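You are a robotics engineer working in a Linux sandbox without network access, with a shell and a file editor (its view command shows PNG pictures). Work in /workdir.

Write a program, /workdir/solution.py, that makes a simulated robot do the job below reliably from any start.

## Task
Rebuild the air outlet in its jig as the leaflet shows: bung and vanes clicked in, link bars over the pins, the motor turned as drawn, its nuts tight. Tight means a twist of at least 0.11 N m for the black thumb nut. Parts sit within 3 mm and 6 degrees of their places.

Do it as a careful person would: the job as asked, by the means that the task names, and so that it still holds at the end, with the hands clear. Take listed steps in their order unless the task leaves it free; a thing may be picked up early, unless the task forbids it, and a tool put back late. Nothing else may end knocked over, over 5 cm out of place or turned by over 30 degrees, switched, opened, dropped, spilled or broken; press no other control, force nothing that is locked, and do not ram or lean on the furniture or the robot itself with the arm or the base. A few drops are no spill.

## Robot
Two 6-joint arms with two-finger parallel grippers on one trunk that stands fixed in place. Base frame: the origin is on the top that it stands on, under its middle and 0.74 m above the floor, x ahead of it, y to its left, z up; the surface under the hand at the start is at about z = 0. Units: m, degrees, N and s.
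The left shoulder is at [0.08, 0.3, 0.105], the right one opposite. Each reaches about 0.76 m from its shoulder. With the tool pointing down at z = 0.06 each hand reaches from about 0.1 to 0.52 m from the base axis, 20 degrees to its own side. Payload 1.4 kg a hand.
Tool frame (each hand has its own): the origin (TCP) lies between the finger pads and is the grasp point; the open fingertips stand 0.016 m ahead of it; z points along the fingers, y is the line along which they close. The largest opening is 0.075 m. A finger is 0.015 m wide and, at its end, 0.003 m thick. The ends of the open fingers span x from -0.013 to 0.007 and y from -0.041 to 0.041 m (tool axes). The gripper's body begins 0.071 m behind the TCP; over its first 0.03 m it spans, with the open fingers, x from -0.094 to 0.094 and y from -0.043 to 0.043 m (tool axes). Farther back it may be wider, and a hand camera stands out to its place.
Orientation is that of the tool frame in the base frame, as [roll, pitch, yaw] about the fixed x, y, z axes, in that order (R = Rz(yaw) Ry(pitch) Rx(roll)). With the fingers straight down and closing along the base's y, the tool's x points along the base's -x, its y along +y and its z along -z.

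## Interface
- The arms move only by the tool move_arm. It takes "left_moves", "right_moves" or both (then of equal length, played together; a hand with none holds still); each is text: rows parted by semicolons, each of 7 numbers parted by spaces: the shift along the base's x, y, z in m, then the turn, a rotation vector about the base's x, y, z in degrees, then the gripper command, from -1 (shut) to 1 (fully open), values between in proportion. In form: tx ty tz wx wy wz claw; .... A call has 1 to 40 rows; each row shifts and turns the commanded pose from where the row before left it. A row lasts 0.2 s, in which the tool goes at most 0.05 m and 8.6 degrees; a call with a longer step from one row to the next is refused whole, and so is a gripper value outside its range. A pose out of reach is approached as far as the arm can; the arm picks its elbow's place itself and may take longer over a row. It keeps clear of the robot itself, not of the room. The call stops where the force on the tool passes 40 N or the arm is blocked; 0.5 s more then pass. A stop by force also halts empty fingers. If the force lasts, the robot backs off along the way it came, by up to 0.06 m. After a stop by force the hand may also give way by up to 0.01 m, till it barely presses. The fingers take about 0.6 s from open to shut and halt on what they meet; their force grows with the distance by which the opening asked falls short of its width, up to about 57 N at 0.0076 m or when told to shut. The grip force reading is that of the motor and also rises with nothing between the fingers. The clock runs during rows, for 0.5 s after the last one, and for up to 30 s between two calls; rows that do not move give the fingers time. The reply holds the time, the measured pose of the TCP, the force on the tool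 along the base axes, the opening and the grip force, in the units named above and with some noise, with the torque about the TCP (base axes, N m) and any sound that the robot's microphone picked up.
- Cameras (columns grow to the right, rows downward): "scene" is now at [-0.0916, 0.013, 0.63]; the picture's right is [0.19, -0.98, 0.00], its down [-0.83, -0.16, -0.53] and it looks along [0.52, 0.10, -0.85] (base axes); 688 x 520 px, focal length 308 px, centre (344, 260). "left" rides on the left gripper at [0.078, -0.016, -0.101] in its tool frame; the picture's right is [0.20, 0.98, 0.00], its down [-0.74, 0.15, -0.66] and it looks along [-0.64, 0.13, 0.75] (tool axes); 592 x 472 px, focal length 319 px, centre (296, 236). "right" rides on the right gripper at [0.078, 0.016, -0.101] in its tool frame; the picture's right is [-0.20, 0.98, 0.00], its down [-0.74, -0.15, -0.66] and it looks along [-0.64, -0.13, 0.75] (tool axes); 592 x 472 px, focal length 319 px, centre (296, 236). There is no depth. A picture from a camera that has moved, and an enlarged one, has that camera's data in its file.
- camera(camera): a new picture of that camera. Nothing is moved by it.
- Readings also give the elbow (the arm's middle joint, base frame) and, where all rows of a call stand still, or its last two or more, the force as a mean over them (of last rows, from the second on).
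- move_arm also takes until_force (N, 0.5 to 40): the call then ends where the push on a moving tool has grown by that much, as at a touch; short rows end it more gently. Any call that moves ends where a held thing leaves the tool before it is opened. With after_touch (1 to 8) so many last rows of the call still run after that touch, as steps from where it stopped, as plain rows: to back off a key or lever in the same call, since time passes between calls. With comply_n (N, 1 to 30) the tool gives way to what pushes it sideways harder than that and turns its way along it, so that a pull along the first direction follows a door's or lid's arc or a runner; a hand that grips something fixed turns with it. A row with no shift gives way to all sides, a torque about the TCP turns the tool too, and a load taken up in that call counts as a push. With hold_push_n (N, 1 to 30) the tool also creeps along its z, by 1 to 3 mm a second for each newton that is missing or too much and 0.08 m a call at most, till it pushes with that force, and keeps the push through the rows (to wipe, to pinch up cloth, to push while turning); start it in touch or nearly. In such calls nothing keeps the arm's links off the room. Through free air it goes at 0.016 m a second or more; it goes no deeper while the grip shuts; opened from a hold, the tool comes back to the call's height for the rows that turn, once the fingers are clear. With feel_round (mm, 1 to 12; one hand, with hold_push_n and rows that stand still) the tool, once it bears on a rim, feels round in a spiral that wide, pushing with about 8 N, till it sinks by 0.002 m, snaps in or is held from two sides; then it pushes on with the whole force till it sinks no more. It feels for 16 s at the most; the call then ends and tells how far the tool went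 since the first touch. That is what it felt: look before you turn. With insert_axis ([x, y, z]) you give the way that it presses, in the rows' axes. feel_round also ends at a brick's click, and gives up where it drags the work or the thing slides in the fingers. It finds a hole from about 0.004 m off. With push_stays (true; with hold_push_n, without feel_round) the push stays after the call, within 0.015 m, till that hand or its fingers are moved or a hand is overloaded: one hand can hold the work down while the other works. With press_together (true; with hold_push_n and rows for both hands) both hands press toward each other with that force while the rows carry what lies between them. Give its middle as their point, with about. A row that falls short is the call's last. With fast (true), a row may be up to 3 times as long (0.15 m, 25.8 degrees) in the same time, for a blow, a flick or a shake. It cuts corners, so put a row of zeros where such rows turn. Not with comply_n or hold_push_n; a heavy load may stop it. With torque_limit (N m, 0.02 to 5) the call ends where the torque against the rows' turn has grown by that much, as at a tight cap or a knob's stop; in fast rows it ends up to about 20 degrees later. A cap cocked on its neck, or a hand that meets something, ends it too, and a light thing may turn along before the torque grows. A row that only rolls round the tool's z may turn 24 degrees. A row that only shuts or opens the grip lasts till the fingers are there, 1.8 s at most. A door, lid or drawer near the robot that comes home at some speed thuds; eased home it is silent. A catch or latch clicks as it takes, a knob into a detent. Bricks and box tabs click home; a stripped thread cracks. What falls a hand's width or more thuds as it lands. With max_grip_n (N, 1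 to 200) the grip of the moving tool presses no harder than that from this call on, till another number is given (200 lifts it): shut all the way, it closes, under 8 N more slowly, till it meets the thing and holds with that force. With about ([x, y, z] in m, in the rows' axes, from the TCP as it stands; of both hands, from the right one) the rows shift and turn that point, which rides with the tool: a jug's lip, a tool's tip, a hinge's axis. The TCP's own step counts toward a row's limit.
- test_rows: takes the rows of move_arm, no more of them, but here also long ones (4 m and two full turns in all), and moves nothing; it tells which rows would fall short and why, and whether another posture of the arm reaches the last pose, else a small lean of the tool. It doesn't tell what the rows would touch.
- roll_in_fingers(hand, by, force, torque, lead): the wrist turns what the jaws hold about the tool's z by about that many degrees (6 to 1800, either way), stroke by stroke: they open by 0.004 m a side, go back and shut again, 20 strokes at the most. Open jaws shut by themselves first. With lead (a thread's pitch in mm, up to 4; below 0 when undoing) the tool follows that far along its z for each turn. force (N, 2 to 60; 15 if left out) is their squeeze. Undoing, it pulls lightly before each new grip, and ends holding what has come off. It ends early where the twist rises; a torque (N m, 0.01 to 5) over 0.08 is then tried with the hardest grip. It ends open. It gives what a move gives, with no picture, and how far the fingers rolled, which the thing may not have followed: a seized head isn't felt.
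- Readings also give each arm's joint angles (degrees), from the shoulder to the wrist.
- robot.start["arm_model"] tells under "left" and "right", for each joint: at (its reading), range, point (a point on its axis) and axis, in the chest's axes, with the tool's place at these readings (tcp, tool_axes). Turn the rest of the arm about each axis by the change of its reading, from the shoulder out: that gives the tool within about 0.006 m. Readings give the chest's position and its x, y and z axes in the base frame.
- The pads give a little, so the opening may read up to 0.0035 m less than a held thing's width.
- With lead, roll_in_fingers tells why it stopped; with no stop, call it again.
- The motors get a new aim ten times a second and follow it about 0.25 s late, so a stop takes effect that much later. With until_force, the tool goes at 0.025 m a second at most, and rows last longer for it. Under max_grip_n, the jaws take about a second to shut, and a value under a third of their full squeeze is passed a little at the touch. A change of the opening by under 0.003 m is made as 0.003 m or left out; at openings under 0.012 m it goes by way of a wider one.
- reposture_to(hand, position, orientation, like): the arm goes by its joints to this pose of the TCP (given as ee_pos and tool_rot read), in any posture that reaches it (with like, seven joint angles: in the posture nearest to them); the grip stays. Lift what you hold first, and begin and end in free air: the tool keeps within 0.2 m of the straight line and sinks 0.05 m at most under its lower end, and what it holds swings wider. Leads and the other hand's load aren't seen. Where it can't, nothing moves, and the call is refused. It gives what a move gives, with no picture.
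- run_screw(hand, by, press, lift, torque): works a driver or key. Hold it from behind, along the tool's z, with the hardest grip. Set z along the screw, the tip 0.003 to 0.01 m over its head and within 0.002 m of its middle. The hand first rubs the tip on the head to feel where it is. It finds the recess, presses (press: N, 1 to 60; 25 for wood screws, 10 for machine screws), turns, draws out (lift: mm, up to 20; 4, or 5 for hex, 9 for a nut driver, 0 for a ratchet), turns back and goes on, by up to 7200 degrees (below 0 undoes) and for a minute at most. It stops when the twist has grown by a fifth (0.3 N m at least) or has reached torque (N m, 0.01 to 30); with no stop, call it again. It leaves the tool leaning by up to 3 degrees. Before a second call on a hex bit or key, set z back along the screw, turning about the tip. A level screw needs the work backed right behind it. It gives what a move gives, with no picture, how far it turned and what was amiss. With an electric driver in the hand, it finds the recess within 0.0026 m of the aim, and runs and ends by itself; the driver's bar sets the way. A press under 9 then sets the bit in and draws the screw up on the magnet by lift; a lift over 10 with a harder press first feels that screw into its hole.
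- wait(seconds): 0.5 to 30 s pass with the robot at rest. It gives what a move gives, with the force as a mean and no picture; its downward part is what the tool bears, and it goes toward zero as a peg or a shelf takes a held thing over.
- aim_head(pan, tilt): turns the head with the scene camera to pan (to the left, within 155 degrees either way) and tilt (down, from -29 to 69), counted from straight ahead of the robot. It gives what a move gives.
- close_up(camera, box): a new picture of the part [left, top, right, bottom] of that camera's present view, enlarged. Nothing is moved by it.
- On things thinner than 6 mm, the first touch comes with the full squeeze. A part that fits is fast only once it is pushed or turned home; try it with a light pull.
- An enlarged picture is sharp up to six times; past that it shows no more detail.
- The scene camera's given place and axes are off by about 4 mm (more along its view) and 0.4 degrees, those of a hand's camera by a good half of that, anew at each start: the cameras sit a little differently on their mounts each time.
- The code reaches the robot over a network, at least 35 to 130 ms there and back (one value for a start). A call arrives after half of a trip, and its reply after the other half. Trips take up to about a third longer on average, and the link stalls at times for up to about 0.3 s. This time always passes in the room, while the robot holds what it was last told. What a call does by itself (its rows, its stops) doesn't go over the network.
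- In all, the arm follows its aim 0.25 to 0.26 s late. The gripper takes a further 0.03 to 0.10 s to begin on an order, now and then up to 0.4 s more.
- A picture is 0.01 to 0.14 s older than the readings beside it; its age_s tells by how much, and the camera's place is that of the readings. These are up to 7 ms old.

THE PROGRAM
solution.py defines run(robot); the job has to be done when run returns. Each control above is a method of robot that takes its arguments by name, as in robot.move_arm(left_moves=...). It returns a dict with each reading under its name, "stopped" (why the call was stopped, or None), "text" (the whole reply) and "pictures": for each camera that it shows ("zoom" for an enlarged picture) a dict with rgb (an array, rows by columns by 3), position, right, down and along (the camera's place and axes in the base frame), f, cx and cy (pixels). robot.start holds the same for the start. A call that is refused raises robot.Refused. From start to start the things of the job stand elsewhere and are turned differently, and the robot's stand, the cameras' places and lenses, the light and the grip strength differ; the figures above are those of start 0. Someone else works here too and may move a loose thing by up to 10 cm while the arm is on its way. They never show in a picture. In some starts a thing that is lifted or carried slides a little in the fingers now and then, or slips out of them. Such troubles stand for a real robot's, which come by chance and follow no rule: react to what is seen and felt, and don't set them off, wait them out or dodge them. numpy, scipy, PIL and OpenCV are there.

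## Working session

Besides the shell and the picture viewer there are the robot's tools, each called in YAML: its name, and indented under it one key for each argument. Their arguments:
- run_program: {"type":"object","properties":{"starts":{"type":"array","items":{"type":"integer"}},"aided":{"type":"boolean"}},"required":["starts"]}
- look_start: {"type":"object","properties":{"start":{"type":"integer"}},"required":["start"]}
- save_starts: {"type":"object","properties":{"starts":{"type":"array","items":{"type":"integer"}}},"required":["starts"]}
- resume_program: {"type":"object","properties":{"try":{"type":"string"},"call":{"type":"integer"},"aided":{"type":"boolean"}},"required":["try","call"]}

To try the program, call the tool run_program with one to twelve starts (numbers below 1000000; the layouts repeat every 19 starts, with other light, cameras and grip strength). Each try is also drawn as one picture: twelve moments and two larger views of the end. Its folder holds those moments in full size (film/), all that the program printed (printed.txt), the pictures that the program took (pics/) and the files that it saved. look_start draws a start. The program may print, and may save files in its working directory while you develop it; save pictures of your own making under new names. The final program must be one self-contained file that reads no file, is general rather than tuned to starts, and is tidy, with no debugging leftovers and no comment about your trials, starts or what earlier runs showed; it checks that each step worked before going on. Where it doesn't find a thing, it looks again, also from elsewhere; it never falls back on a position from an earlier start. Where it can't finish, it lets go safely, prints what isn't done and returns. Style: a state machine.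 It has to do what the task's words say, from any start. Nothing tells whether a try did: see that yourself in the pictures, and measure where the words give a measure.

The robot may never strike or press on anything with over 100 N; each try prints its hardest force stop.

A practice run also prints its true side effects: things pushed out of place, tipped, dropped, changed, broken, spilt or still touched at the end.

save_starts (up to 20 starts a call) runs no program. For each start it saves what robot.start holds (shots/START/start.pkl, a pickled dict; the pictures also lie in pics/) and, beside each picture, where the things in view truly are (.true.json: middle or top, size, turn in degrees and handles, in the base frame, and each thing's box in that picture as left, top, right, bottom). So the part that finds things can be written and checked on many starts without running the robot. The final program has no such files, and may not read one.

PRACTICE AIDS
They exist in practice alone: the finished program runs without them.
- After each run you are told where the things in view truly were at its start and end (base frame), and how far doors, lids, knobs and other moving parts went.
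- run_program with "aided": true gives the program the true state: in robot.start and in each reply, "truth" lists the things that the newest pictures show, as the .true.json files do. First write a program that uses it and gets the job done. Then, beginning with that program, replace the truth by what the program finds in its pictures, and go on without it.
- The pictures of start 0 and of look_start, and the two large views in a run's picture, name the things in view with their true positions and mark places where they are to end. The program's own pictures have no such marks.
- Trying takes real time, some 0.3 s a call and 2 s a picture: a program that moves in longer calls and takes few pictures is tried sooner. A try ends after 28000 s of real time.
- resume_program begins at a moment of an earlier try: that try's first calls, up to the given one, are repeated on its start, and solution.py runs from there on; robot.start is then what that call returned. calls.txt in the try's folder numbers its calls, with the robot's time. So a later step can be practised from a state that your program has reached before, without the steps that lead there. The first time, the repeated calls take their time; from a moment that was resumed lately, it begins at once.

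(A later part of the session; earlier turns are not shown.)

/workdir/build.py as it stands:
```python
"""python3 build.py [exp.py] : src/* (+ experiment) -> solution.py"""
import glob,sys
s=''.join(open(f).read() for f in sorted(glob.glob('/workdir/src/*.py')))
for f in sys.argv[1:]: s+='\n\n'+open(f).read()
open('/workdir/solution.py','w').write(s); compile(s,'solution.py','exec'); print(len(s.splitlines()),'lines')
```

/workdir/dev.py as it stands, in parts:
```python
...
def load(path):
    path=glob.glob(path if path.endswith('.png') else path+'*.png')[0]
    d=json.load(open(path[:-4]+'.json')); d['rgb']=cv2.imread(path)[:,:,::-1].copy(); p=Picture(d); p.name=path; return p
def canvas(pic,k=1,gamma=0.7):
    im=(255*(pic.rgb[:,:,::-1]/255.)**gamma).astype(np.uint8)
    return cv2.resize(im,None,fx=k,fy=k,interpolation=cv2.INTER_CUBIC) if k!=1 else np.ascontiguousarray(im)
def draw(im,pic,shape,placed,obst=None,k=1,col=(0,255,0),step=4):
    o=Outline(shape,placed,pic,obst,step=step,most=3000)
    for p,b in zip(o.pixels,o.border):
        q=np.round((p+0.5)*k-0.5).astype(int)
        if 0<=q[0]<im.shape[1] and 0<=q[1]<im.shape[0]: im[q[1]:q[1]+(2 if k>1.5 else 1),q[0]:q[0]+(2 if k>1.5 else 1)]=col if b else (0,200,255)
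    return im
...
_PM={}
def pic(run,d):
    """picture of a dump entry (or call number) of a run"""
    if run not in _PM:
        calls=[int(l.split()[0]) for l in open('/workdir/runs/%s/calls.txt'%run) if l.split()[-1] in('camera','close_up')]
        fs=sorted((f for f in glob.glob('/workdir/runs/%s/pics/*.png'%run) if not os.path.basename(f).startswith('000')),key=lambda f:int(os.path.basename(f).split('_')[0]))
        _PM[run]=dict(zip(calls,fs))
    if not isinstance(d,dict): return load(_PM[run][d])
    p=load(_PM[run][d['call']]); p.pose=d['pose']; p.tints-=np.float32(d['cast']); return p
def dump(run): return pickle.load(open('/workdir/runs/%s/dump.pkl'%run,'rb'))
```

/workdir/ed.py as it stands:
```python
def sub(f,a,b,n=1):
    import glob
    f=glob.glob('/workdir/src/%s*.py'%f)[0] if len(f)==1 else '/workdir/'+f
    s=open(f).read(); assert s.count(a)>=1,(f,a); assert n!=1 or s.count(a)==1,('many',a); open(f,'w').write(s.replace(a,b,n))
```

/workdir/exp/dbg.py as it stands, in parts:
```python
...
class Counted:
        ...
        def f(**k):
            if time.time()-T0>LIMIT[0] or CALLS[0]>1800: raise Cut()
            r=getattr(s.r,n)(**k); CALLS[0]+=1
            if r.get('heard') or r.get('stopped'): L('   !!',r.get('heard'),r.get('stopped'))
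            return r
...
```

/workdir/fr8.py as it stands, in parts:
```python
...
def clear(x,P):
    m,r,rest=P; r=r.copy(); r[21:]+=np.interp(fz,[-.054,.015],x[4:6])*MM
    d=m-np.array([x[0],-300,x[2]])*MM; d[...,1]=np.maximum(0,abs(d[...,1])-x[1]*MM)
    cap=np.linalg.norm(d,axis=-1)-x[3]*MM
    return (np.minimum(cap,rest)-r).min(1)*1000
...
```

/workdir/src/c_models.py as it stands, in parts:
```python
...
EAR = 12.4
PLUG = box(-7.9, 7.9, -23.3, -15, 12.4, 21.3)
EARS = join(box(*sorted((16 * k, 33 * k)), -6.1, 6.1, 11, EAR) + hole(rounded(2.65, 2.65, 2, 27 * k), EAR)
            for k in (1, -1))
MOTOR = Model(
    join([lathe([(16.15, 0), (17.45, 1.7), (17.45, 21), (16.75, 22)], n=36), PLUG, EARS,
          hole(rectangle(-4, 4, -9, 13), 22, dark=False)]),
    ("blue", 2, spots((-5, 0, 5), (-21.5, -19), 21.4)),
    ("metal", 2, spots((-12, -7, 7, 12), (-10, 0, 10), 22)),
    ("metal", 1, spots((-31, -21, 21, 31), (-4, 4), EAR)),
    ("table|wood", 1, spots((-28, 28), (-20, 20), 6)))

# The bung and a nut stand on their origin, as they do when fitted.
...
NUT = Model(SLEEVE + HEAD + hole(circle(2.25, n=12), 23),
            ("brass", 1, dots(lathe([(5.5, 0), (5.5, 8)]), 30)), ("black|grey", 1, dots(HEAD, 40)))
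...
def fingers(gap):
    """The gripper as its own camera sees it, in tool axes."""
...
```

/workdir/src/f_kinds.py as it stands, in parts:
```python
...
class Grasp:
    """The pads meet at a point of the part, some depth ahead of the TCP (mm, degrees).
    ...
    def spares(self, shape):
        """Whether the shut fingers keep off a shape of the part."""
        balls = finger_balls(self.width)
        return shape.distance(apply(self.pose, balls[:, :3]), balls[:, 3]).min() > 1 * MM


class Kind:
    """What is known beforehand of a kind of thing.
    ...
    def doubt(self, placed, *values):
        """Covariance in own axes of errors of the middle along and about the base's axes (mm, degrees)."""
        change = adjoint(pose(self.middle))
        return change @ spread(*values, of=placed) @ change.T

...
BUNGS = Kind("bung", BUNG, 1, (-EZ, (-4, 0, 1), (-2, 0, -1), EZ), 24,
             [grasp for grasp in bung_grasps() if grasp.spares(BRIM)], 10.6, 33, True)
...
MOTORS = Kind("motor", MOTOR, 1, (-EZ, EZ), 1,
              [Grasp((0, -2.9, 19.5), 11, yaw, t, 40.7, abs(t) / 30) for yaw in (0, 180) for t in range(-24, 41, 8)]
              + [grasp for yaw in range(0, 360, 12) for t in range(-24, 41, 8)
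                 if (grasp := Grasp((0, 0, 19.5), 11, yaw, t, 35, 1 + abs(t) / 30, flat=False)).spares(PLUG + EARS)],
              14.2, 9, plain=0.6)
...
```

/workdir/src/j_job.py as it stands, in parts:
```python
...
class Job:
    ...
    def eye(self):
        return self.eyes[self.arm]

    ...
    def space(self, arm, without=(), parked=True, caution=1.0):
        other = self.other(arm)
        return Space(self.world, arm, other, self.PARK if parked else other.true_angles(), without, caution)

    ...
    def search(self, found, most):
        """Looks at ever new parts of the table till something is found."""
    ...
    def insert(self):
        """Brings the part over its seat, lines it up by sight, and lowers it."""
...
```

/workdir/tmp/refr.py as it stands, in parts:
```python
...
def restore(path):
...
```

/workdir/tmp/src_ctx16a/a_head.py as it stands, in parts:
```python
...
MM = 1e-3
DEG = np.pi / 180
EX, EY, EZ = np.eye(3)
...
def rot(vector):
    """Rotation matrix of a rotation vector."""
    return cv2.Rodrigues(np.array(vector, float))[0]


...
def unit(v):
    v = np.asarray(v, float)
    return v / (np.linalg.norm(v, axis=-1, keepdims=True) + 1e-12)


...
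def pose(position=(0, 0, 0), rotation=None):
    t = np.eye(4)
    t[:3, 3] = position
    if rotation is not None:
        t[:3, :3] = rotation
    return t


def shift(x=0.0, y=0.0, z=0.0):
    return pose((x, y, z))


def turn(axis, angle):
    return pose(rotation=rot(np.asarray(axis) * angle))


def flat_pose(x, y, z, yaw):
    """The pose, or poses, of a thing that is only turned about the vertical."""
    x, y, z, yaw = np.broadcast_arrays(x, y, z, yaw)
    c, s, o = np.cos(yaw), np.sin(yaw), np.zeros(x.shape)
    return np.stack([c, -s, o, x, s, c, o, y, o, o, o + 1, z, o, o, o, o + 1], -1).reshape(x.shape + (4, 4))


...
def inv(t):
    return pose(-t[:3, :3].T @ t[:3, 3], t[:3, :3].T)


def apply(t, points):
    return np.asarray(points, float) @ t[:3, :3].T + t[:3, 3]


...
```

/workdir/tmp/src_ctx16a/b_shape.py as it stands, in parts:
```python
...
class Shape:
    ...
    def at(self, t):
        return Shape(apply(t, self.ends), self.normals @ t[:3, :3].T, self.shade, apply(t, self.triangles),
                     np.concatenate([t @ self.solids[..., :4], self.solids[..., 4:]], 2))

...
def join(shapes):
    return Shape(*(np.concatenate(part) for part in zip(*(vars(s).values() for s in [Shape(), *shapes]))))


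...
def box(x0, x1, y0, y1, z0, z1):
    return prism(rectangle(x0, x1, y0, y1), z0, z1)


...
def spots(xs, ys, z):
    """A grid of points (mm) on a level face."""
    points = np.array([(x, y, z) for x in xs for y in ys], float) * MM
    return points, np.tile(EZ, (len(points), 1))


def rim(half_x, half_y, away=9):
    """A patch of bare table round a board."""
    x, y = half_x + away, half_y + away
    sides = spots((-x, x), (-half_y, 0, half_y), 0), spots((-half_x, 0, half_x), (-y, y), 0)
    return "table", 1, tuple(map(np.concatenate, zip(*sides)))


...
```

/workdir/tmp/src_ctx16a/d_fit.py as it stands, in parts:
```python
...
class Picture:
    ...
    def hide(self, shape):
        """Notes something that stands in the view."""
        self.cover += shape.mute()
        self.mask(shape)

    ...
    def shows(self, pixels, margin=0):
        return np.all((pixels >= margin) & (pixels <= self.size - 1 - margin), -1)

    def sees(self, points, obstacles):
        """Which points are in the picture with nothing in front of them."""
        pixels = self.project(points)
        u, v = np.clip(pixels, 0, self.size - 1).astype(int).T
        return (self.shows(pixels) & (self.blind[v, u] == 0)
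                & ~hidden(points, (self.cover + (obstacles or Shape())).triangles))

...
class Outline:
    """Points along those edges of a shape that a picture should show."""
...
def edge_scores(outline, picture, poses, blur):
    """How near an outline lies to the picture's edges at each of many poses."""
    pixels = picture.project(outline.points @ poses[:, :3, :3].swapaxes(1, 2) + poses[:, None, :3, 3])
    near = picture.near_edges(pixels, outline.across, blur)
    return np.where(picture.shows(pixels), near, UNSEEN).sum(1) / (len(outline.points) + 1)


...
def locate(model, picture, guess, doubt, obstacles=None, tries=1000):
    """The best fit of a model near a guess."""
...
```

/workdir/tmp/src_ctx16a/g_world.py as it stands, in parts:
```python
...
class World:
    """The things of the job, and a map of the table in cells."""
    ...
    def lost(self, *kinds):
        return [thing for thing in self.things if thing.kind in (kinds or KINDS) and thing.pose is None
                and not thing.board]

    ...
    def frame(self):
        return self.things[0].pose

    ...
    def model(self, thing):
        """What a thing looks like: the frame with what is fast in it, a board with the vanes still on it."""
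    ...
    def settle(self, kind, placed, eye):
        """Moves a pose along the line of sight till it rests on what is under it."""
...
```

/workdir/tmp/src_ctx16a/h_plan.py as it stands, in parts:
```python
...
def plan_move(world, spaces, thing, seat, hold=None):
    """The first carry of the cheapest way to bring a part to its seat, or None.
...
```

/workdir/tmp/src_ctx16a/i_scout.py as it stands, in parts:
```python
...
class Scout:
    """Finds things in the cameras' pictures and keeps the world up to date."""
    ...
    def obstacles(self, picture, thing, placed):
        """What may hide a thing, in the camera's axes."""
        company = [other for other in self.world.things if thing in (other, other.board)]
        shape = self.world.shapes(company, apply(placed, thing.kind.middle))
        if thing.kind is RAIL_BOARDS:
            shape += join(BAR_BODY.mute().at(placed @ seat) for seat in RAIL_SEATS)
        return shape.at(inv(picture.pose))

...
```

```bash
cd /workdir; python3 - <<'EOF'
from ed import sub
sub('f','''    downs: the ways in which it can lie, the usual one first.  turns: how many turns about
    its z look alike.  entry: how far over its seat it first meets the work.  push: the most
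    that it is pushed home with (N).  plain: the share of its outline that a good view shows.
    askew: by how many degrees it may seem to lean when it lies flat.  glimpse: the share of
    it that has to be in view if the match is a striking one.
    """

    def __init__(self, name, model, count, downs=(-EZ,), turns=1, grasps=(), entry=0.0, push=0, clicks=False,
                 plain=0.76, askew=6, glimpse=1.0):
''','''    downs: the ways in which it can lie, the usual one first.  turns: how many turns about
    its z look alike.  entry: how far over its seat it first meets the work.  push: the most
    that it is pushed home with (N).  plain: the share of its outline that a good view shows.
    askew: by how many degrees it may seem to lean when it lies flat.  glimpse: the share of
    it that has to be in view if the match is a striking one.  tips: ways in which it may be
    set on an edge and left to tip over, for near the table the hand can't turn it by a quarter.
    """

    def __init__(self, name, model, count, downs=(-EZ,), turns=1, grasps=(), entry=0.0, push=0, clicks=False,
                 plain=0.76, askew=6, glimpse=1.0, tips=()):
''')
sub('f','''        self.rests = []
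        for down in unit(downs):
            axis = EY if abs(down[2]) > 0.99 else unit(np.cross(down, -EZ))
            rest = turn(axis, np.arccos(-down[2]))
            self.rests.append(shift(*-apply(rest, self.middle)[:2], -apply(rest, self.corners)[:, 2].min()) @ rest)
''','''        self.rests, self.tips = ([self.resting(unit(down)) for down in ways] for ways in (downs, tips))

    def resting(self, down):
        """The pose on the table in which a direction of the thing points down."""
        rest = turn(EY if abs(down[2]) > 0.99 else unit(np.cross(down, -EZ)), np.arccos(-down[2]))
        return shift(*-apply(rest, self.middle)[:2], -apply(rest, self.corners)[:, 2].min()) @ rest

    def swivels(self, placed, pivot, eye):
        """Poses in all the ways to lie that keep a point of the thing on its line of sight."""
        way, low = apply(placed, pivot) - eye, apply(placed, self.corners)[:, 2].min()
        for rest, yaw in product(self.rests, np.arange(0, 360, 30) * DEG):
            lying = flat_pose(0, 0, low, yaw) @ rest
            point = apply(lying, pivot)
            yield pose(eye + way * (point[2] - eye[2]) / way[2] - point) @ lying
''')
sub('f','''21 + 2 * abs(np.sin(t * DEG))''','''21 + 4 * np.sin(t * DEG) ** 2''')
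sub('f','''def fallen_vane_grasps():''','''def motor_grasps():
    """The motor is taken over its plug or round its can; a fallen one aslant from the plug's side, by either end."""
    for t in range(-24, 41, 8):
        yield from (Grasp((0, -2.9, 19.5), 11, yaw, t, 40.7, abs(t) / 30) for yaw in (0, 180))
    round_can = [Grasp((0, 0, 19.5), 11, yaw, t, 35, 1 + abs(t) / 30, flat=False)
                 for yaw in range(0, 360, 12) for t in range(-24, 41, 8)]
    round_can += [Grasp((0, 0, z), 11, side * yaw, side * t, 35, 4, flip * EY, flat=False)
                  for z, flip, tilts in ((21, 0, (47, 55, 63)), (3, 180, (25, 33, 41)))
                  for t in tilts for side in (1, -1) for yaw in (70, 90, 110)]
    yield from (grasp for grasp in round_can if grasp.spares(PLUG + EARS))


def fallen_vane_grasps():''')
sub('f','''MOTORS = Kind("motor", MOTOR, 1, (-EZ, EZ), 1,
              [Grasp((0, -2.9, 19.5), 11, yaw, t, 40.7, abs(t) / 30) for yaw in (0, 180) for t in range(-24, 41, 8)]
              + [grasp for yaw in range(0, 360, 12) for t in range(-24, 41, 8)
                 if (grasp := Grasp((0, 0, 19.5), 11, yaw, t, 35, 1 + abs(t) / 30, flat=False)).spares(PLUG + EARS)],
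              14.2, 9, plain=0.6)
# A nut that stands on its head can't be turned a full quarter on the table: it is let go nearly on its side.
NUTS = Kind("nut", NUT, 2, (-EX, EZ, -EZ, (-3, 0, 1)), 24,
''','''MOTORS = Kind("motor", MOTOR, 1, (-EZ, EZ, (3, 8, 0), (-3, 8, 0)), 1, motor_grasps(), 14.2, 9, plain=0.6,
              tips=((0, 1, -2), (0, 3, 1)))
NUTS = Kind("nut", NUT, 2, (-EX, EZ, -EZ), 24,
''')
sub('f','''for roll in (90, -90) for t in (0, 7.5)], 9.3, 5)''','''for roll in (90, -90) for t in (0, 7.5)],
            9.3, 5, tips=((-3, 0, 1),))''')
sub('h','''                 for k, rest in enumerate(kind.rests)
''','''                 for k, rest in enumerate(kind.rests + kind.tips if thing.strayed else kind.rests[:1])
''')
sub('i','''            guesses.append(pose(whole.middle) @ turn(EZ, np.pi) @ pose(-whole.middle) @ whole.pose)
''','''            guesses.append(pose(whole.middle) @ turn(EZ, np.pi) @ pose(-whole.middle) @ whole.pose)
        if flip and thing.kind is MOTORS and thing.strayed:
            guesses += MOTORS.swivels(thing.pose, MOTORS.middle, picture.pose[:3, 3])
''')
sub('i','''            for doubts in rounds:
''','''            elif kind is MOTORS and thing.strayed:
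                guesses, rounds = list(kind.swivels(guesses[0], PLUG_TOP, origin)), [(5, 5, 5, 7, 7, 9)]
            for doubts in rounds:
''')
sub('c','''PLUG = box(-7.9, 7.9, -23.3, -15, 12.4, 21.3)
''','''PLUG, PLUG_TOP = box(-7.9, 7.9, -23.3, -15, 12.4, 21.3), np.array([0, -20.5, 19]) * MM
''')
EOF
grep -n "^def unit" -A3 src/a_head.py; grep -n "UNSEEN =" src/*.py; grep -n "def pic\|def dump" -A9 dev.py
cat > tmp/mfit.py <<'EOF'
import sys,time; sys.path.insert(0,'/workdir/tmp')
from refr import *
out=[]
for run,calls in [a.split(':') for a in sys.argv[1:]]:
    run='040_start'+run; D=dump(run); seen=set()
    for d in D:
        if d['what']!='fit' or d['kind']!='motor' or not d['strayed'] or d['call'] in seen or d['state']!='find': continue
        if calls and str(d['call']) not in calls.split(','): continue
        seen.add(d['call']); pic(run,d['call']); p=load(dev._PM[run][d['call']]); p.tints-=np.float32(d['cast']); p.pose=d['pose']
        if d['gap'] is not None: p.hide(fingers(d['gap']).at(inv(d['mount'])))
        w=World(); th=w.lost(MOTORS)[0]; th.strayed=True
        for n,T in d['obst']:
            t=next(t for t in w.things if t.kind.name==n and t.pose is None); t.pose=T
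        t0=time.time(); res=[]; model=w.model(th)
        for g in MOTORS.swivels(d['guesses'][0],PLUG_TOP,p.pose[:3,3]):
            ob=Scout(w,[]).obstacles(p,th,g); f=locate(model,p,inv(p.pose)@g,MOTORS.doubt(g,5,5,5,7,7,9),ob); f.share=p.sees(apply(f.pose,MOTORS.dots),ob).mean(); res.append(f)
        res.sort(key=lambda f:-f.merit+(f.share<.7)); f=res[0]; T=p.pose@f.pose
        print(run,d['call'],'%.1fs'%(time.time()-t0),' | '.join('%.2f n%d c%.2f sh%.2f up%.2f'%(f.support,f.count,f.colour,f.share,(p.pose@f.pose)[2,2]) for f in res[:3]),apply(T,MOTORS.middle)*1000,flush=True)
        im=draw(canvas(p),p,MOTOR.shape,f.pose); fn='tmp/mf_%s_%d.jpg'%(run,d['call']); cv2.imwrite(fn,im); out.append(fn)
print(' '.join(out))
EOF
python3 build.py; (python3 tmp/mfit.py 114:270 118:362,363,367,376 125:307,313 > tmp/o1.txt 2>&1 & python3 tmp/mfit.py 121:385,386,393,394 123:355,370 116: > tmp/o2.txt 2>&1; wait); cat tmp/o1.txt tmp/o2.txt
```

```text
42:def unit(v):
43-    v = np.asarray(v, float)
44-    return v / (np.linalg.norm(v, axis=-1, keepdims=True) + 1e-12)
45-
src/d_fit.py:18:UNSEEN = 0.35
96:def pic(run,d):
97-    """picture of a dump entry (or call number) of a run"""
98-    if run not in _PM:
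99-        calls=[int(l.split()[0]) for l in open('/workdir/runs/%s/calls.txt'%run) if l.split()[-1] in('camera','close_up')]
100-        fs=sorted((f for f in glob.glob('/workdir/runs/%s/pics/*.png'%run) if not os.path.basename(f).startswith('000')),key=lambda f:int(os.path.basename(f).split('_')[0]))
101-        _PM[run]=dict(zip(calls,fs))
102-    if not isinstance(d,dict): return load(_PM[run][d])
103-    p=load(_PM[run][d['call']]); p.pose=d['pose']; p.tints-=np.float32(d['cast']); return p
104:def dump(run): return pickle.load(open('/workdir/runs/%s/dump.pkl'%run,'rb'))
2468 lines
040_start114 270 19.9s 0.86 n154 c0.35 sh1.00 up-1.00 | 0.65 n145 c0.72 sh1.00 up1.00 | 0.64 n133 c0.72 sh1.00 up1.00 [ 594.84 -262.89    9.34]
040_start118 362 27.6s 0.72 n182 c0.53 sh1.00 up0.00 | 0.56 n152 c0.55 sh1.00 up-0.02 | 0.37 n94 c0.73 sh1.00 up-0.01 [ 461.25 -571.31   21.02]
040_start118 363 29.6s 0.72 n180 c0.53 sh1.00 up0.00 | 0.39 n113 c0.67 sh1.00 up-0.02 | 0.38 n100 c0.80 sh1.00 up0.01 [ 461.34 -571.38   20.88]
040_start118 367 20.3s 0.88 n154 c0.34 sh0.71 up-0.01 | 0.84 n150 c0.34 sh0.71 up-0.01 | 0.42 n58 c0.35 sh0.74 up-0.97 [ 460.51 -569.28   21.94]
040_start118 376 20.7s 0.85 n258 c0.49 sh1.00 up-0.01 | 0.84 n258 c0.49 sh1.00 up-0.01 | 0.34 n69 c0.75 sh1.00 up-0.10 [ 462.63 -570.79   21.25]
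040_start125 307 23.2s 0.83 n250 c0.35 sh1.00 up-0.96 | 0.55 n192 c0.72 sh0.97 up0.96 | 0.69 n211 c0.35 sh0.98 up-0.96 [ 377.57 -318.34   13.52]
040_start125 313 34.1s 0.86 n161 c0.35 sh0.88 up-0.96 | 0.50 n108 c0.35 sh0.92 up-0.96 | 0.29 n88 c0.72 sh0.91 up0.97 [ 377.41 -317.17   16.19]
tmp/mf_040_start114_270.jpg tmp/mf_040_start118_362.jpg tmp/mf_040_start118_363.jpg tmp/mf_040_start118_367.jpg tmp/mf_040_start118_376.jpg tmp/mf_040_start125_307.jpg tmp/mf_040_start125_313.jpg
040_start121 385 23.6s 0.85 n294 c0.61 sh1.00 up-0.01 | 0.86 n295 c0.61 sh1.00 up-0.01 | 0.84 n293 c0.61 sh1.00 up-0.01 [ 330.98 -280.3    21.47]
040_start121 386 35.0s 0.83 n272 c0.63 sh1.00 up-0.01 | 0.85 n290 c0.63 sh1.00 up-0.01 | 0.84 n276 c0.63 sh1.00 up-0.01 [ 330.95 -280.26   21.59]
040_start121 393 36.1s 0.71 n223 c0.37 sh0.97 up-0.02 | 0.42 n129 c0.54 sh1.00 up-0.01 | 0.36 n137 c0.54 sh0.98 up-0.01 [ 329.54 -281.28   22.93]
040_start121 394 23.1s 0.79 n202 c0.60 sh1.00 up0.01 | 0.78 n200 c0.60 sh1.00 up0.02 | 0.56 n119 c0.35 sh1.00 up-0.01 [ 331.12 -280.76   20.67]
040_start123 355 21.4s 0.28 n83 c0.86 sh0.92 up1.00 | 0.45 n134 c0.62 sh0.98 up-0.50 | 0.27 n76 c0.88 sh0.89 up1.00 [274.11 199.62  26.83]
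040_start123 370 36.9s 0.11 n32 c0.86 sh0.74 up0.98 | 0.12 n34 c0.84 sh0.77 up0.20 | 0.18 n51 c0.67 sh0.80 up0.99 [362.48 -61.75  31.34]
040_start116 411 6.3s 0.86 n335 c0.94 sh1.00 up1.00 | 0.86 n333 c0.94 sh1.00 up1.00 | 0.72 n218 c0.35 sh0.98 up-1.00 [ 256.13 -135.32   11.53]
tmp/mf_040_start121_385.jpg tmp/mf_040_start121_386.jpg tmp/mf_040_start121_393.jpg tmp/mf_040_start121_394.jpg tmp/mf_040_start123_355.jpg tmp/mf_040_start123_370.jpg tmp/mf_040_start116_411.jpg
```

```bash
cd /workdir; python3 - <<'EOF'
from ed import sub
sub('b','''def rim(half_x, half_y, away=9):''','''def both_ways(patch, z):
    """A patch and its mirror image in a level plane (mm)."""
    points, normals = patch
    return np.r_[points, points * (1, 1, -1) + 2 * z * MM * EZ], np.r_[normals, normals * (1, 1, -1)]


def rim(half_x, half_y, away=9):''')
sub('c','''    ("metal", 2, spots((-12, -7, 7, 12), (-10, 0, 10), 22)),
    ("metal", 1, spots((-31, -21, 21, 31), (-4, 4), EAR)),
    ("table|wood", 1, spots((-28, 28), (-20, 20), 6)))
''','''    ("metal", 2, both_ways(spots((-12, -7, 7, 12), (-10, 0, 10), 22), 11)),
    ("metal", 1, both_ways(spots((-31, -21, 21, 31), (-4, 4), EAR), 11.7)),
    ("table|wood", 1, both_ways(spots((-28, 28), (-20, 20), 6), 11)))
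''')
sub('f','''    def swivels(self, placed, pivot, eye):
        """Poses in all the ways to lie that keep a point of the thing on its line of sight."""
        way, low = apply(placed, pivot) - eye, apply(placed, self.corners)[:, 2].min()
        for rest, yaw in product(self.rests, np.arange(0, 360, 30) * DEG):
            lying = flat_pose(0, 0, low, yaw) @ rest
            point = apply(lying, pivot)
            yield pose(eye + way * (point[2] - eye[2]) / way[2] - point) @ lying
''','''    def swivels(self, picture, placed, pivot, wanted=4):
        """Of the ways to lie that keep a point of the thing where a picture shows it, the few that match best."""
        eye, low, found = picture.pose[:3, 3], apply(placed, self.corners)[:, 2].min(), []
        way = apply(placed, pivot) - eye
        for rest, yaw in product(self.rests, np.arange(0, 360, 30) * DEG):
            guess = flat_pose(0, 0, low, yaw) @ rest
            point = apply(guess, pivot)
            guess = pose(eye + way * (point[2] - eye[2]) / way[2] - point) @ guess
            doubt = self.doubt(guess, 5, 5, 5, 7, 7, 9)
            near = search(self.model, picture, inv(picture.pose) @ guess, doubt, None, 250, 1)
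            outline = Outline(self.model.shape, near[0], picture, None, 3, 110)
            found.append((edge_scores(outline, picture, near, 2)[0], picture.pose @ near[0]))
        return [guess for _, guess in sorted(found, key=lambda hit: -hit[0])[:wanted]]
''')
sub('i','''MOTORS.swivels(thing.pose, MOTORS.middle, picture.pose[:3, 3])''','''MOTORS.swivels(picture, thing.pose, MOTORS.middle)''')
sub('i','''                guesses, rounds = list(kind.swivels(guesses[0], PLUG_TOP, origin)), [(5, 5, 5, 7, 7, 9)]
''','''                guesses, rounds = guesses[:1] + kind.swivels(close, guesses[0], PLUG_TOP), [(4, 4, 4, 5, 5, 7)]
''')
EOF
sed -i "s/for g in MOTORS.swivels(d\['guesses'\]\[0\],PLUG_TOP,p.pose\[:3,3\]):/for g in d['guesses'][:1]+MOTORS.swivels(p,d['guesses'][0],PLUG_TOP):/; s/5,5,5,7,7,9/4,4,4,5,5,7/" tmp/mfit.py
python3 build.py; (python3 tmp/mfit.py 114:270 118:362,363,364,367,368,376 125:307,308,312,313 > tmp/o1.txt 2>&1 & python3 tmp/mfit.py 121:385,386,387,392,393,394 123:355,370 116: 117: 119: 120: 122: > tmp/o2.txt 2>&1; wait); grep -h ^040 tmp/o1.txt tmp/o2.txt | cut -c10-; tail -n1 tmp/o1.txt | cut -c1-300
```

```text
2480 lines
114 270 6.5s 0.86 n155 c0.73 sh1.00 up-1.00 | 0.87 n156 c0.73 sh1.00 up-1.00 | 0.62 n141 c0.72 sh1.00 up1.00 [ 594.53 -262.71    9.96]
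118 362 4.7s 0.73 n183 c0.54 sh1.00 up0.00 | 0.69 n179 c0.53 sh1.00 up-0.00 | 0.42 n97 c0.53 sh1.00 up0.09 [ 461.5  -571.38   20.76]
118 363 3.2s 0.71 n176 c0.53 sh1.00 up0.00 | 0.46 n124 c0.61 sh1.00 up-0.04 | 0.44 n100 c0.55 sh1.00 up0.09 [ 461.27 -571.35   20.95]
118 364 4.6s 0.69 n180 c0.53 sh1.00 up-0.00 | 0.46 n122 c0.73 sh1.00 up-0.01 | 0.45 n110 c0.51 sh1.00 up0.08 [ 461.36 -571.39   20.87]
118 367 3.1s 0.88 n153 c0.34 sh0.71 up-0.00 | 0.20 n44 c0.65 sh0.94 up0.99 | 1.00 n13 c0.37 sh0.05 up0.99 [ 461.39 -570.13   21.1 ]
118 368 2.4s 0.85 n150 c0.34 sh0.71 up-0.00 | 0.61 n85 c0.34 sh0.74 up0.08 | 0.20 n41 c0.58 sh0.77 up1.00 [ 461.06 -569.8    21.53]
118 376 2.5s 0.84 n260 c0.49 sh1.00 up-0.01 | 0.82 n256 c0.49 sh1.00 up-0.01 | 0.49 n140 c0.29 sh1.00 up0.04 [ 462.62 -570.76   21.3 ]
125 307 3.9s 0.85 n249 c0.73 sh1.00 up-0.96 | 0.83 n251 c0.73 sh1.00 up-0.96 | 0.59 n189 c0.75 sh0.97 up0.96 [ 377.6  -318.35   13.51]
125 308 5.1s 0.82 n248 c0.73 sh1.00 up-0.96 | 0.82 n246 c0.73 sh1.00 up-0.96 | 0.54 n187 c0.72 sh0.97 up0.96 [ 377.37 -318.35   13.55]
125 312 3.0s 0.86 n157 c0.70 sh0.88 up-0.96 | 0.51 n108 c0.67 sh0.92 up-0.96 | 0.41 n72 c0.63 sh0.85 up-0.96 [ 377.49 -317.27   15.95]
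125 313 2.8s 0.85 n160 c0.70 sh0.88 up-0.96 | 0.85 n161 c0.70 sh0.88 up-0.96 | 0.44 n104 c0.63 sh0.83 up-0.95 [ 377.67 -317.29   15.99]
121 385 6.7s 0.86 n291 c0.61 sh1.00 up-0.01 | 0.86 n295 c0.61 sh1.00 up-0.01 | 0.60 n182 c0.38 sh1.00 up0.07 [ 331.02 -280.33   21.41]
121 386 4.4s 0.85 n289 c0.63 sh1.00 up-0.01 | 0.84 n272 c0.63 sh1.00 up-0.01 | 0.51 n101 c0.53 sh1.00 up-0.93 [ 330.94 -280.25   21.6 ]
121 387 3.7s 0.86 n327 c0.62 sh1.00 up-0.01 | 0.85 n324 c0.62 sh1.00 up-0.01 | 0.48 n125 c0.52 sh1.00 up-0.95 [ 331.08 -280.42   21.34]
121 392 4.8s 0.83 n226 c0.58 sh0.97 up0.02 | 0.77 n210 c0.55 sh0.97 up0.02 | 0.61 n167 c0.40 sh0.98 up0.01 [ 331.39 -280.72   20.27]
121 393 5.6s 0.82 n223 c0.57 sh0.98 up0.01 | 0.52 n161 c0.59 sh1.00 up-0.01 | 0.42 n139 c0.46 sh1.00 up-0.02 [ 331.42 -280.69   20.48]
121 394 3.0s 0.76 n203 c0.60 sh1.00 up0.01 | 0.57 n141 c0.43 sh1.00 up-0.03 | 0.40 n124 c0.54 sh1.00 up-0.01 [ 330.81 -280.83   21.06]
123 355 3.3s 0.36 n77 c0.73 sh1.00 up-0.59 | 0.41 n66 c0.48 sh0.71 up-0.99 | 0.28 n74 c0.70 sh1.00 up-0.53 [261.37 182.58  49.63]
123 370 4.8s 0.44 n59 c0.59 sh0.76 up-0.99 | 0.29 n62 c0.58 sh0.77 up-0.94 | 0.25 n63 c0.67 sh0.85 up-0.99 [378.34 -70.46  36.56]
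116 411 3.2s 0.86 n333 c0.94 sh1.00 up1.00 | 0.86 n337 c0.94 sh1.00 up1.00 | 0.86 n332 c0.94 sh1.00 up1.00 [ 256.12 -135.32   11.54]
117 677 2.7s 0.93 n323 c0.98 sh1.00 up1.00 | 0.92 n320 c0.98 sh1.00 up1.00 | 0.91 n320 c0.98 sh1.00 up1.00 [ 369.97 -333.11   19.53]
117 692 2.0s 0.73 n238 c0.54 sh0.98 up1.00 | 0.67 n185 c0.65 sh0.98 up-1.00 | 0.49 n124 c0.66 sh0.97 up-1.00 [ 298.08 -195.17   32.1 ]
119 314 1.9s 0.81 n258 c0.86 sh0.98 up1.00 | 0.81 n256 c0.86 sh0.98 up1.00 | 0.80 n255 c0.86 sh0.98 up1.00 [299.06 -89.71  32.6 ]
120 289 2.1s 0.82 n350 c0.74 sh1.00 up1.00 | 0.82 n349 c0.74 sh1.00 up1.00 | 0.82 n350 c0.74 sh1.00 up1.00 [ 225.39 -126.01   12.32]
120 304 2.0s 0.94 n305 c0.82 sh1.00 up1.00 | 0.94 n305 c0.82 sh1.00 up1.00 | 0.69 n200 c0.61 sh1.00 up-1.00 [ 319.46 -152.15   32.7 ]
120 305 2.2s 0.93 n347 c0.82 sh1.00 up1.00 | 0.93 n346 c0.82 sh1.00 up1.00 | 0.93 n345 c0.82 sh1.00 up1.00 [ 319.51 -152.13   32.58]
122 347 1.7s 0.83 n280 c0.79 sh0.89 up1.00 | 0.83 n275 c0.79 sh0.89 up1.00 | 0.83 n278 c0.79 sh0.89 up1.00 [ 240.29 -234.55   13.03]
122 366 2.0s 0.15 n58 c0.74 sh0.92 up1.00 | 0.88 n210 c0.73 sh0.65 up0.88 | 0.87 n208 c0.73 sh0.65 up0.88 [ 269.48 -203.76   31.51]
122 367 2.1s 0.16 n56 c0.70 sh0.91 up1.00 | 0.87 n228 c0.73 sh0.65 up0.88 | 0.86 n220 c0.73 sh0.65 up0.88 [ 273.5  -206.24   26.97]
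122 368 1.9s 0.19 n62 c0.54 sh0.79 up1.00 | 0.54 n48 c0.55 sh0.53 up-0.94 | 0.62 n40 c0.36 sh0.18 up-0.97 [ 274.95 -178.84   23.67]
122 377 2.2s 0.40 n105 c0.61 sh1.00 up0.32 | 0.39 n132 c0.46 sh0.95 up-0.51 | 0.20 n77 c0.58 sh0.95 up0.98 [262.1  172.29  45.99]
122 378 2.5s 0.44 n103 c0.35 sh1.00 up-0.52 | 0.26 n88 c0.55 sh0.97 up-0.15 | 0.21 n75 c0.58 sh0.88 up1.00 [268.24 174.26  44.96]
122 379 2.6s 0.25 n81 c0.87 sh0.89 up0.99 | 0.37 n68 c0.53 sh0.71 up-0.99 | 0.28 n88 c0.73 sh1.00 up-0.58 [271.94 208.19  25.55]
122 397 2.2s 0.95 n181 c0.86 sh1.00 up0.88 | 0.94 n181 c0.86 sh1.00 up0.88 | 0.52 n113 c0.88 sh1.00 up0.89 [ 250.78 -199.61   18.54]
tmp/mf_040_start114_270.jpg tmp/mf_040_start118_362.jpg tmp/mf_040_start118_363.jpg tmp/mf_040_start118_364.jpg tmp/mf_040_start118_367.jpg tmp/mf_040_start118_368.jpg tmp/mf_040_start118_376.jpg tmp/mf_040_start125_307.jpg tmp/mf_040_start125_308.jpg tmp/mf_040_start125_312.jpg tmp/mf_040_start125_
```

```bash
cd /workdir; cat > tmp/chain.py <<'EOF'
import sys,time; sys.path.insert(0,'/workdir/tmp')
from refr import *
def show(m,thing):
    if m is None: return 'NONE'
    lean=[np.arccos(np.clip(-(T@m.grasp.pose)[2,2],-1,1))/DEG for T in (thing.pose@m.taken,m.put)]
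    return '%s %s w%.0f c%.1f cost %.1f to %s up %.2f lean %.0f>%.0f'%(m.arm.side,'final' if m.final else 'relay',m.grasp.width*1000,m.grasp.cost,m.cost,(m.put[:3,3]*1000).round(),m.put[2,2],*lean)
def chain(job,step,P,tag=''):
    w=job.world; thing=step.thing; thing.pose=P; thing.fitted=thing.fast=False; thing.strayed=True; kind=thing.kind; print(tag)
    for a in job.arms: a.mishaps.clear()
    for k in range(5):
        t0=time.time()
        for caution in (1,.4,-.2,-1):
            m=plan_move(w,[job.space(a,[thing],caution=caution) for a in job.arms],thing,w.frame@step.seat)
            if m: break
        print('     ',caution,show(m,thing),'%.0fs'%(time.time()-t0),flush=True)
        if m is None or m.final: break
        P=m.put
        if any(abs(P[2,2]-t[2,2])<.01 for t in kind.tips):
            r=min(kind.rests,key=lambda r:-(r[2,:3]@P[2,:3])); up=P[:3,:3]@r[2,:3]; mid=apply(P,kind.middle); P=pose(mid,rot(unit(np.cross(up,EZ))*np.arccos(up[2])))@pose(-mid)@P; P=shift(z=-apply(P,kind.corners)[:,2].min())@P
        thing.pose=P
def snap(run,name):
    for f in sorted(glob.glob('runs/%s/snap*.z'%run))[::-1]:
        job=restore(f); step=next(s for s in job.steps if not s.done) if not all(s.done for s in job.steps) else None
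        if step and step.name==name and step.thing: return job,step
def lastfit(run,kind): return [d for d in dump(run) if d['what']=='fit' and d['kind']==kind and d['ok']][-1]['T']
if __name__=='__main__':
  if sys.argv[1]=='a':
    job,step=snap('040_start114','drain bung'); chain(job,step,job.world.settle(BUNGS,lastfit('040_start114','bung'),np.array([.15,0,.2])),'bung114')
    job,step=snap('040_start118','motor')
    print(len(MOTORS.grasps),sum(g.cost==4 for g in MOTORS.grasps))
    for yaw in (0,90,180,270): chain(job,step,flat_pose(.461,-.571,0,yaw*DEG)@MOTORS.rests[2],'side %d'%yaw)
  else:
    job,step=snap('040_start121','motor')
    for yaw in (0,120,240): chain(job,step,flat_pose(.2,-.25,0,yaw*DEG)@MOTORS.rests[1],'inv %d'%yaw)
EOF
(timeout 200 python3 tmp/chain.py a > tmp/o1.txt 2>&1 & timeout 200 python3 tmp/chain.py b > tmp/o2.txt 2>&1; wait); cat tmp/o1.txt tmp/o2.txt
```

```text
bung114
      1 right relay w16 c3.8 cost 16.9 to [ 240. -267.   14.] up -0.24 lean 16>16 5s
      1 right relay w16 c2.2 cost 8.3 to [154.  50.   5.] up 0.45 lean 29>18 5s
      1 left final w16 c0.8 cost 1.3 to [301. 264.  10.] up 1.00 lean 35>30 0s
119 25
side 0
      1 right relay w35 c4.0 cost 12.3 to [ 178. -180.    7.] up 0.89 lean 35>31 7s
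      1 right final w35 c1.3 cost 1.5 to [ 325. -380.   10.] up 1.00 lean 8>8 0s
side 90
      1 right relay w35 c4.0 cost 13.1 to [ 181. -182.    7.] up 0.89 lean 40>28 7s
      1 right final w35 c1.3 cost 2.0 to [ 325. -380.   10.] up 1.00 lean 8>8 0s
side 180
      1 right relay w35 c4.0 cost 13.0 to [ 181. -182.    7.] up 0.89 lean 33>36 7s
      1 right final w35 c1.3 cost 2.0 to [ 325. -380.   10.] up 1.00 lean 8>8 0s
side 270
      -0.2 right relay w35 c4.0 cost 24.6 to [135.  50.  17.] up 0.00 lean 52>52 8s
      1 left relay w35 c4.0 cost 11.7 to [161. -38.   7.] up 0.89 lean 43>23 7s
      1 right final w41 c0.5 cost 0.9 to [ 325. -380.   10.] up 1.00 lean 16>16 0s
inv 0
      1 right relay w35 c4.0 cost 30.5 to [ 197. -541.   22.] up -1.00 lean 33>33 6s
      1 right relay w35 c4.0 cost 22.3 to [135.  10.  17.] up 0.00 lean 41>52 6s
      1 left relay w35 c4.0 cost 11.2 to [161. -78.   7.] up 0.89 lean 43>23 6s
      1 right final w41 c0.0 cost 0.1 to [ 317. -183.   10.] up 1.00 lean 0>0 0s
inv 120
      1 right relay w35 c4.0 cost 30.1 to [159. -77.  22.] up -1.00 lean 25>25 6s
      1 right relay w35 c4.0 cost 22.3 to [135.  10.  17.] up 0.00 lean 41>52 6s
      1 left relay w35 c4.0 cost 11.2 to [161. -78.   7.] up 0.89 lean 43>23 6s
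      1 right final w41 c0.0 cost 0.1 to [ 317. -183.   10.] up 1.00 lean 0>0 0s
inv 240
      -0.2 right relay w35 c4.0 cost 28.7 to [137.  21.  22.] up -1.00 lean 25>25 7s
      1 right relay w35 c4.0 cost 29.6 to [159. -77.  22.] up -1.00 lean 25>25 6s
      1 right relay w35 c4.0 cost 22.3 to [135.  10.  17.] up 0.00 lean 41>52 6s
      1 left relay w35 c4.0 cost 11.2 to [161. -78.   7.] up 0.89 lean 43>23 6s
      1 right final w41 c0.0 cost 0.1 to [ 317. -183.   10.] up 1.00 lean 0>0 0s
```

```bash
cd /workdir; grep "fit nut\|DROPPED\|  move " runs/040_start115/log.txt | awk '$1>330' | cut -c1-150 | sed -n 1,36p; echo; grep "fit nut\|DROPPED\|  move " runs/040_start125/log.txt | awk '$1>560' | cut -c1-150 | sed -n 1,30p
```

```text
 337   move left final w12 cost 0.2 to [281.9  67.4  61. ] lean 5>5
 349 DROPPED [ 95.2 256.1 177.2]
 356   move left final w12 cost 0.9 to [281.9  67.4  61. ] lean 5>5
 376   move right final w41 cost 0.1 to [ 265.2 -218.7   10. ] lean 0>0
 390 DROPPED [   0.8 -179.5   36.3]
 392   move right final w35 cost 1.9 to [ 265.2 -218.7   10. ] lean 8>8
 395   move right final w35 cost 1.6 to [ 265.2 -218.7   10. ] lean 22>8
 418   move right relay w18 cost 5.9 to [120.   11.5   8.9] lean 15>15
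 421    fit nut OK sup 0.93 n108 col 0.62 sh 1.00 at [ 528.2 -310.5    6.3] yaw 118 up -0.04 moved [-2.2  1.9 -2.1  1.5 -2.2 -0.1] n128
 423    fit nut OK sup 0.91 n138 col 0.58 sh 1.00 at [ 528.5 -311.8    7.1] yaw 114 up -0.04 moved [ 1.2 -0.4 -1.3 -0.3 -2.1  0.1] n129
 430 DROPPED [-135.4   57.6   37.9]
 432   move right final w18 cost 1.7 to [ 292.2 -218.6   25.9] lean 39>51
 435    fit nut NO sup 0.02 n4 col 0.01 sh 1.00 at [143.  -19.3   7. ] yaw -135 up -0.01 moved [ -1.8 -23.   19.3   0.1  -0.5   0.5] n130
 439    fit nut OK sup 0.93 n89 col 0.64 sh 1.00 at [178.6 104.5   8.8] yaw -55 up 1.00 moved [-2.   5.9 -2.7 -1.4 -0.5 -1. ] n131
 439   move right final w18 cost 0.4 to [ 292.2 -218.6   25.9] lean 15>15
 442    fit nut OK sup 0.93 n97 col 0.61 sh 1.00 at [178.8 102.2   7.7] yaw 23 up 1.00 moved [ 1.9  0.1 -3.8  0.2  1.8 -0.6] n132
 444    fit nut NO sup 0.11 n15 col 0.05 sh 1.00 at [181.1 103.8  10.9] yaw 24 up 1.00 moved [ 2.8  0.5  3.2 -0.1  0.  -0. ] n133
 447    fit nut OK sup 0.93 n102 col 0.60 sh 1.00 at [161.7 164.8   8.6] yaw -23 up 1.00 moved [  2.7   2.6  -2.9  -1.5   1.  -10.7] n134
 447   move right final w18 cost 0.8 to [ 292.2 -218.6   25.9] lean 15>15
 450    fit nut OK sup 0.90 n99 col 0.61 sh 1.00 at [162.9 164.6   7.8] yaw 71 up 1.00 moved [ 2.5 -2.2 -3.7  0.5  1.7  1.6] n135
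 452    fit nut OK sup 0.94 n150 col 0.65 sh 1.00 at [161.4 164.6   9. ] yaw 71 up 1.00 moved [-0.9  1.5  1.2  0.1  1.9  0.9] n136
 461 DROPPED [  25.8 -179.5   52.5]
 463   move right final w18 cost 0.0 to [ 292.2 -218.6   25.9] lean 15>15
 467    fit nut NO sup 0.37 n23 col 0.61 sh 0.68 at [ 271.8 -212.1   33.1] yaw 134 up 1.00 moved [18.4  9.5 -4.3 -1.1  3.  -0.9] n137
 471    fit nut OK sup 0.93 n104 col 0.83 sh 0.94 at [ 275.9 -212.4   39.4] yaw 153 up -0.01 moved [ 9.6 -3.2  1.6 15.7 -0.5 -0. ] n138
 471    fit nut OK sup 0.84 n93 col 0.86 sh 0.89 at [ 276.  -212.4   39.1] yaw -120 up -0.02 moved [ 9.4 -3.   1.5 16.5 -0.  -8.4] n139
 472    fit nut OK sup 0.94 n104 col 0.84 sh 0.92 at [ 276.  -212.3   39.1] yaw 156 up -0.01 moved [ 9.3 -4.3  1.1 20.  -0.4 -0.1] n140
 472    fit nut OK sup 0.96 n107 col 0.83 sh 0.92 at [ 275.8 -212.4   39.3] yaw 99 up -0.01 moved [ 9.5 -4.4  1.1 20.2 -0.8  0.9] n141
 473    fit nut NO sup 0.33 n31 col 0.46 sh 0.94 at [ 284.2 -222.9   36.7] yaw -77 up -0.31 moved [ 4.1  0.8  1.2  1.2  0.5 -0.4] n142
 473    fit nut NO sup 0.44 n30 col 0.88 sh 0.68 at [ 279.4 -210.5   33.3] yaw 161 up -0.66 moved [ -1.4   0.2   3.1 -17.7  45.3  -1. ] n143
 476    fit nut NO sup 0.53 n17 col 0.30 sh 0.37 at [ 290.5 -223.9   27.4] yaw 58 up 0.00 moved [-2.6  0.3 -2.7 -8.5  0.1 -0. ] n144
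 476    fit nut NO sup 0.57 n21 col 0.29 sh 0.40 at [ 285.5 -222.7   31.9] yaw 146 up 0.00 moved [-4.9  0.8  0.6  4.3 18.5 -0.3] n145
 477    fit nut NO sup 0.55 n25 col 0.33 sh 0.42 at [ 285.4 -222.5   31.9] yaw -101 up -0.31 moved [-1.7  2.6 -1.  17.9  0.2 -5.9] n146
 477    fit nut NO sup 0.51 n27 col 0.34 sh 0.45 at [ 282.9 -222.2   34.1] yaw -109 up -0.33 moved [ 1.   4.9 -0.9 18.  -1.4 -3.4] n147
 489    fit nut OK sup 0.92 n69 col 0.70 sh 0.75 at [ 279.1 -220.2   35.3] yaw 152 up -0.03 moved [ 5.7  4.7  8.1 15.8 -1.6  0. ] n151
 489    fit nut NO sup 0.58 n42 col 0.79 sh 0.71 at [ 279.9 -222.5   33.9] yaw -148 up -0.62 moved [  4.6   2.2   0.4   8.9 -19.4  -5.3] n152

 561    fit nut NO sup 0.38 n42 col 0.64 sh 0.82 at [270.7 -19.4  26.2] yaw -10 up -0.32 moved [-6.4 -0.5  2.3 12.6 -0.4 -4.2] n201
 561    fit nut NO sup 0.50 n51 col 0.73 sh 0.83 at [261.5 -17.5  31.5] yaw -19 up -0.86 moved [  3.1  -0.4  -5.4   4.6 -41.2  -2.4] n202
 562    fit nut OK sup 0.86 n104 col 0.75 sh 0.75 at [260.6 -17.   31.6] yaw -115 up -1.00 moved [-0.  -1.9  0.9  0.1  0.3  2.2] n203
 562   move left relay w18 cost 16.2 to [ 120. -100.   23.] lean 0>0
 567    fit nut NO sup 0.00 n0 col 0.50 sh 0.00 at [260.1 -16.9  32.5] yaw 80 up -1.00 moved [0. 0. 0. 0. 0. 0.] n204
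 573    fit nut OK sup 0.91 n110 col 0.82 sh 0.77 at [260.9 -16.9  31.5] yaw 11 up -1.00 moved [ 5.2  1.8  1.  -0.5  0.2  6.5] n205
 573   move left relay w18 cost 15.6 to [120.  80.  23.] lean 0>0
 576    fit nut NO sup 0.00 n0 col 0.50 sh 0.00 at [259.8 -17.7  30.8] yaw 95 up -1.00 moved [-0.2  0.3  1.7  2.6 -2.6 -3.3] n206
 582    fit nut OK sup 0.91 n87 col 0.77 sh 0.80 at [260.4 -17.   31.9] yaw -42 up -1.00 moved [ 2.9 -1.1  0.6 -0.6  0.   4.3] n207
 582   move left relay w18 cost 16.2 to [ 120. -100.   23.] lean 0>0
 585    fit nut NO sup 0.00 n0 col 0.50 sh 0.00 at [259.9 -17.   32.5] yaw 83 up -1.00 moved [0. 0. 0. 0. 0. 0.] n208
 591    fit nut OK sup 0.93 n112 col 0.80 sh 0.77 at [260.9 -16.7  31.4] yaw 12 up -1.00 moved [ 5.4  0.4  1.1 -0.5  0.  -4. ] n209
 591   move left relay w18 cost 15.5 to [120.  80.  23.] lean 0>0
 594    fit nut NO sup 0.00 n0 col 0.50 sh 0.00 at [259.8 -16.8  32.5] yaw 86 up -1.00 moved [0. 0. 0. 0. 0. 0.] n210
 600    fit nut OK sup 0.92 n88 col 0.77 sh 0.78 at [260.6 -16.8  31.5] yaw 14 up -1.00 moved [ 4.3  1.6  1.  -0.4 -0.4  4.8] n211
 600   move left relay w18 cost 16.3 to [ 120. -100.   23.] lean 0>0
 603    fit nut NO sup 0.50 n4 col 0.50 sh 0.05 at [261.  -16.   32.4] yaw 91 up -1.00 moved [ 0.9  1.3  0.1 -0.   0.  -0.3] n212
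 607    fit nut OK sup 0.94 n84 col 0.77 sh 0.77 at [260.5 -16.8  31.7] yaw -160 up -1.00 moved [-2.7 -0.7  0.8 -0.1  0.5  0.5] n213
 607   move left relay w18 cost 16.3 to [ 120. -100.   23.] lean 0>0
 610    fit nut NO sup 0.00 n0 col 0.50 sh 0.00 at [259.7 -16.9  32.5] yaw 85 up -1.00 moved [0. 0. 0. 0. 0. 0.] n214
 616    fit nut OK sup 0.91 n86 col 0.80 sh 1.00 at [259.8 -17.   32.3] yaw 6 up -1.00 moved [ 3.8  1.8  0.2 -0.5 -0.4 12.4] n215
 616   move left relay w18 cost 16.3 to [ 120. -100.   23.] lean 0>0
 619    fit nut NO sup 0.67 n6 col 0.50 sh 0.06 at [263.2 -14.7  32.3] yaw 89 up -1.00 moved [ 2.3  3.5  0.2 -0.2  0.1  1. ] n216
 625    fit nut OK sup 0.91 n89 col 0.79 sh 0.92 at [260.1 -16.9  32.2] yaw 12 up -1.00 moved [ 4.7  1.6  0.3 -0.8 -0.4  5.7] n217
 625   move left relay w18 cost 16.3 to [ 120. -100.   23.] lean 0>0
 628    fit nut NO sup 0.50 n17 col 0.50 sh 0.14 at [258.7 -17.5  33.4] yaw 93 up -1.00 moved [-0.5 -0.5 -0.9  2.9 -0.  -1.3] n218
 634    fit nut OK sup 0.90 n89 col 0.77 sh 1.00 at [259.9 -16.8  32.3] yaw 149 up -1.00 moved [-2.2  1.   0.2  0.5  0.1  0.1] n219
 634   move left relay w18 cost 16.2 to [ 120. -100.   23.] lean 0>0
 637    fit nut NO sup 0.00 n0 col 0.50 sh 0.00 at [259.7 -16.8  32.5] yaw 81 up -1.00 moved [0. 0. 0. 0. 0. 0.] n220
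 643    fit nut OK sup 0.86 n101 col 0.79 sh 0.78 at [260.7 -16.8  31.6] yaw 144 up -1.00 moved [-5.   2.5  0.9  0.2 -0.3  3.2] n221
```

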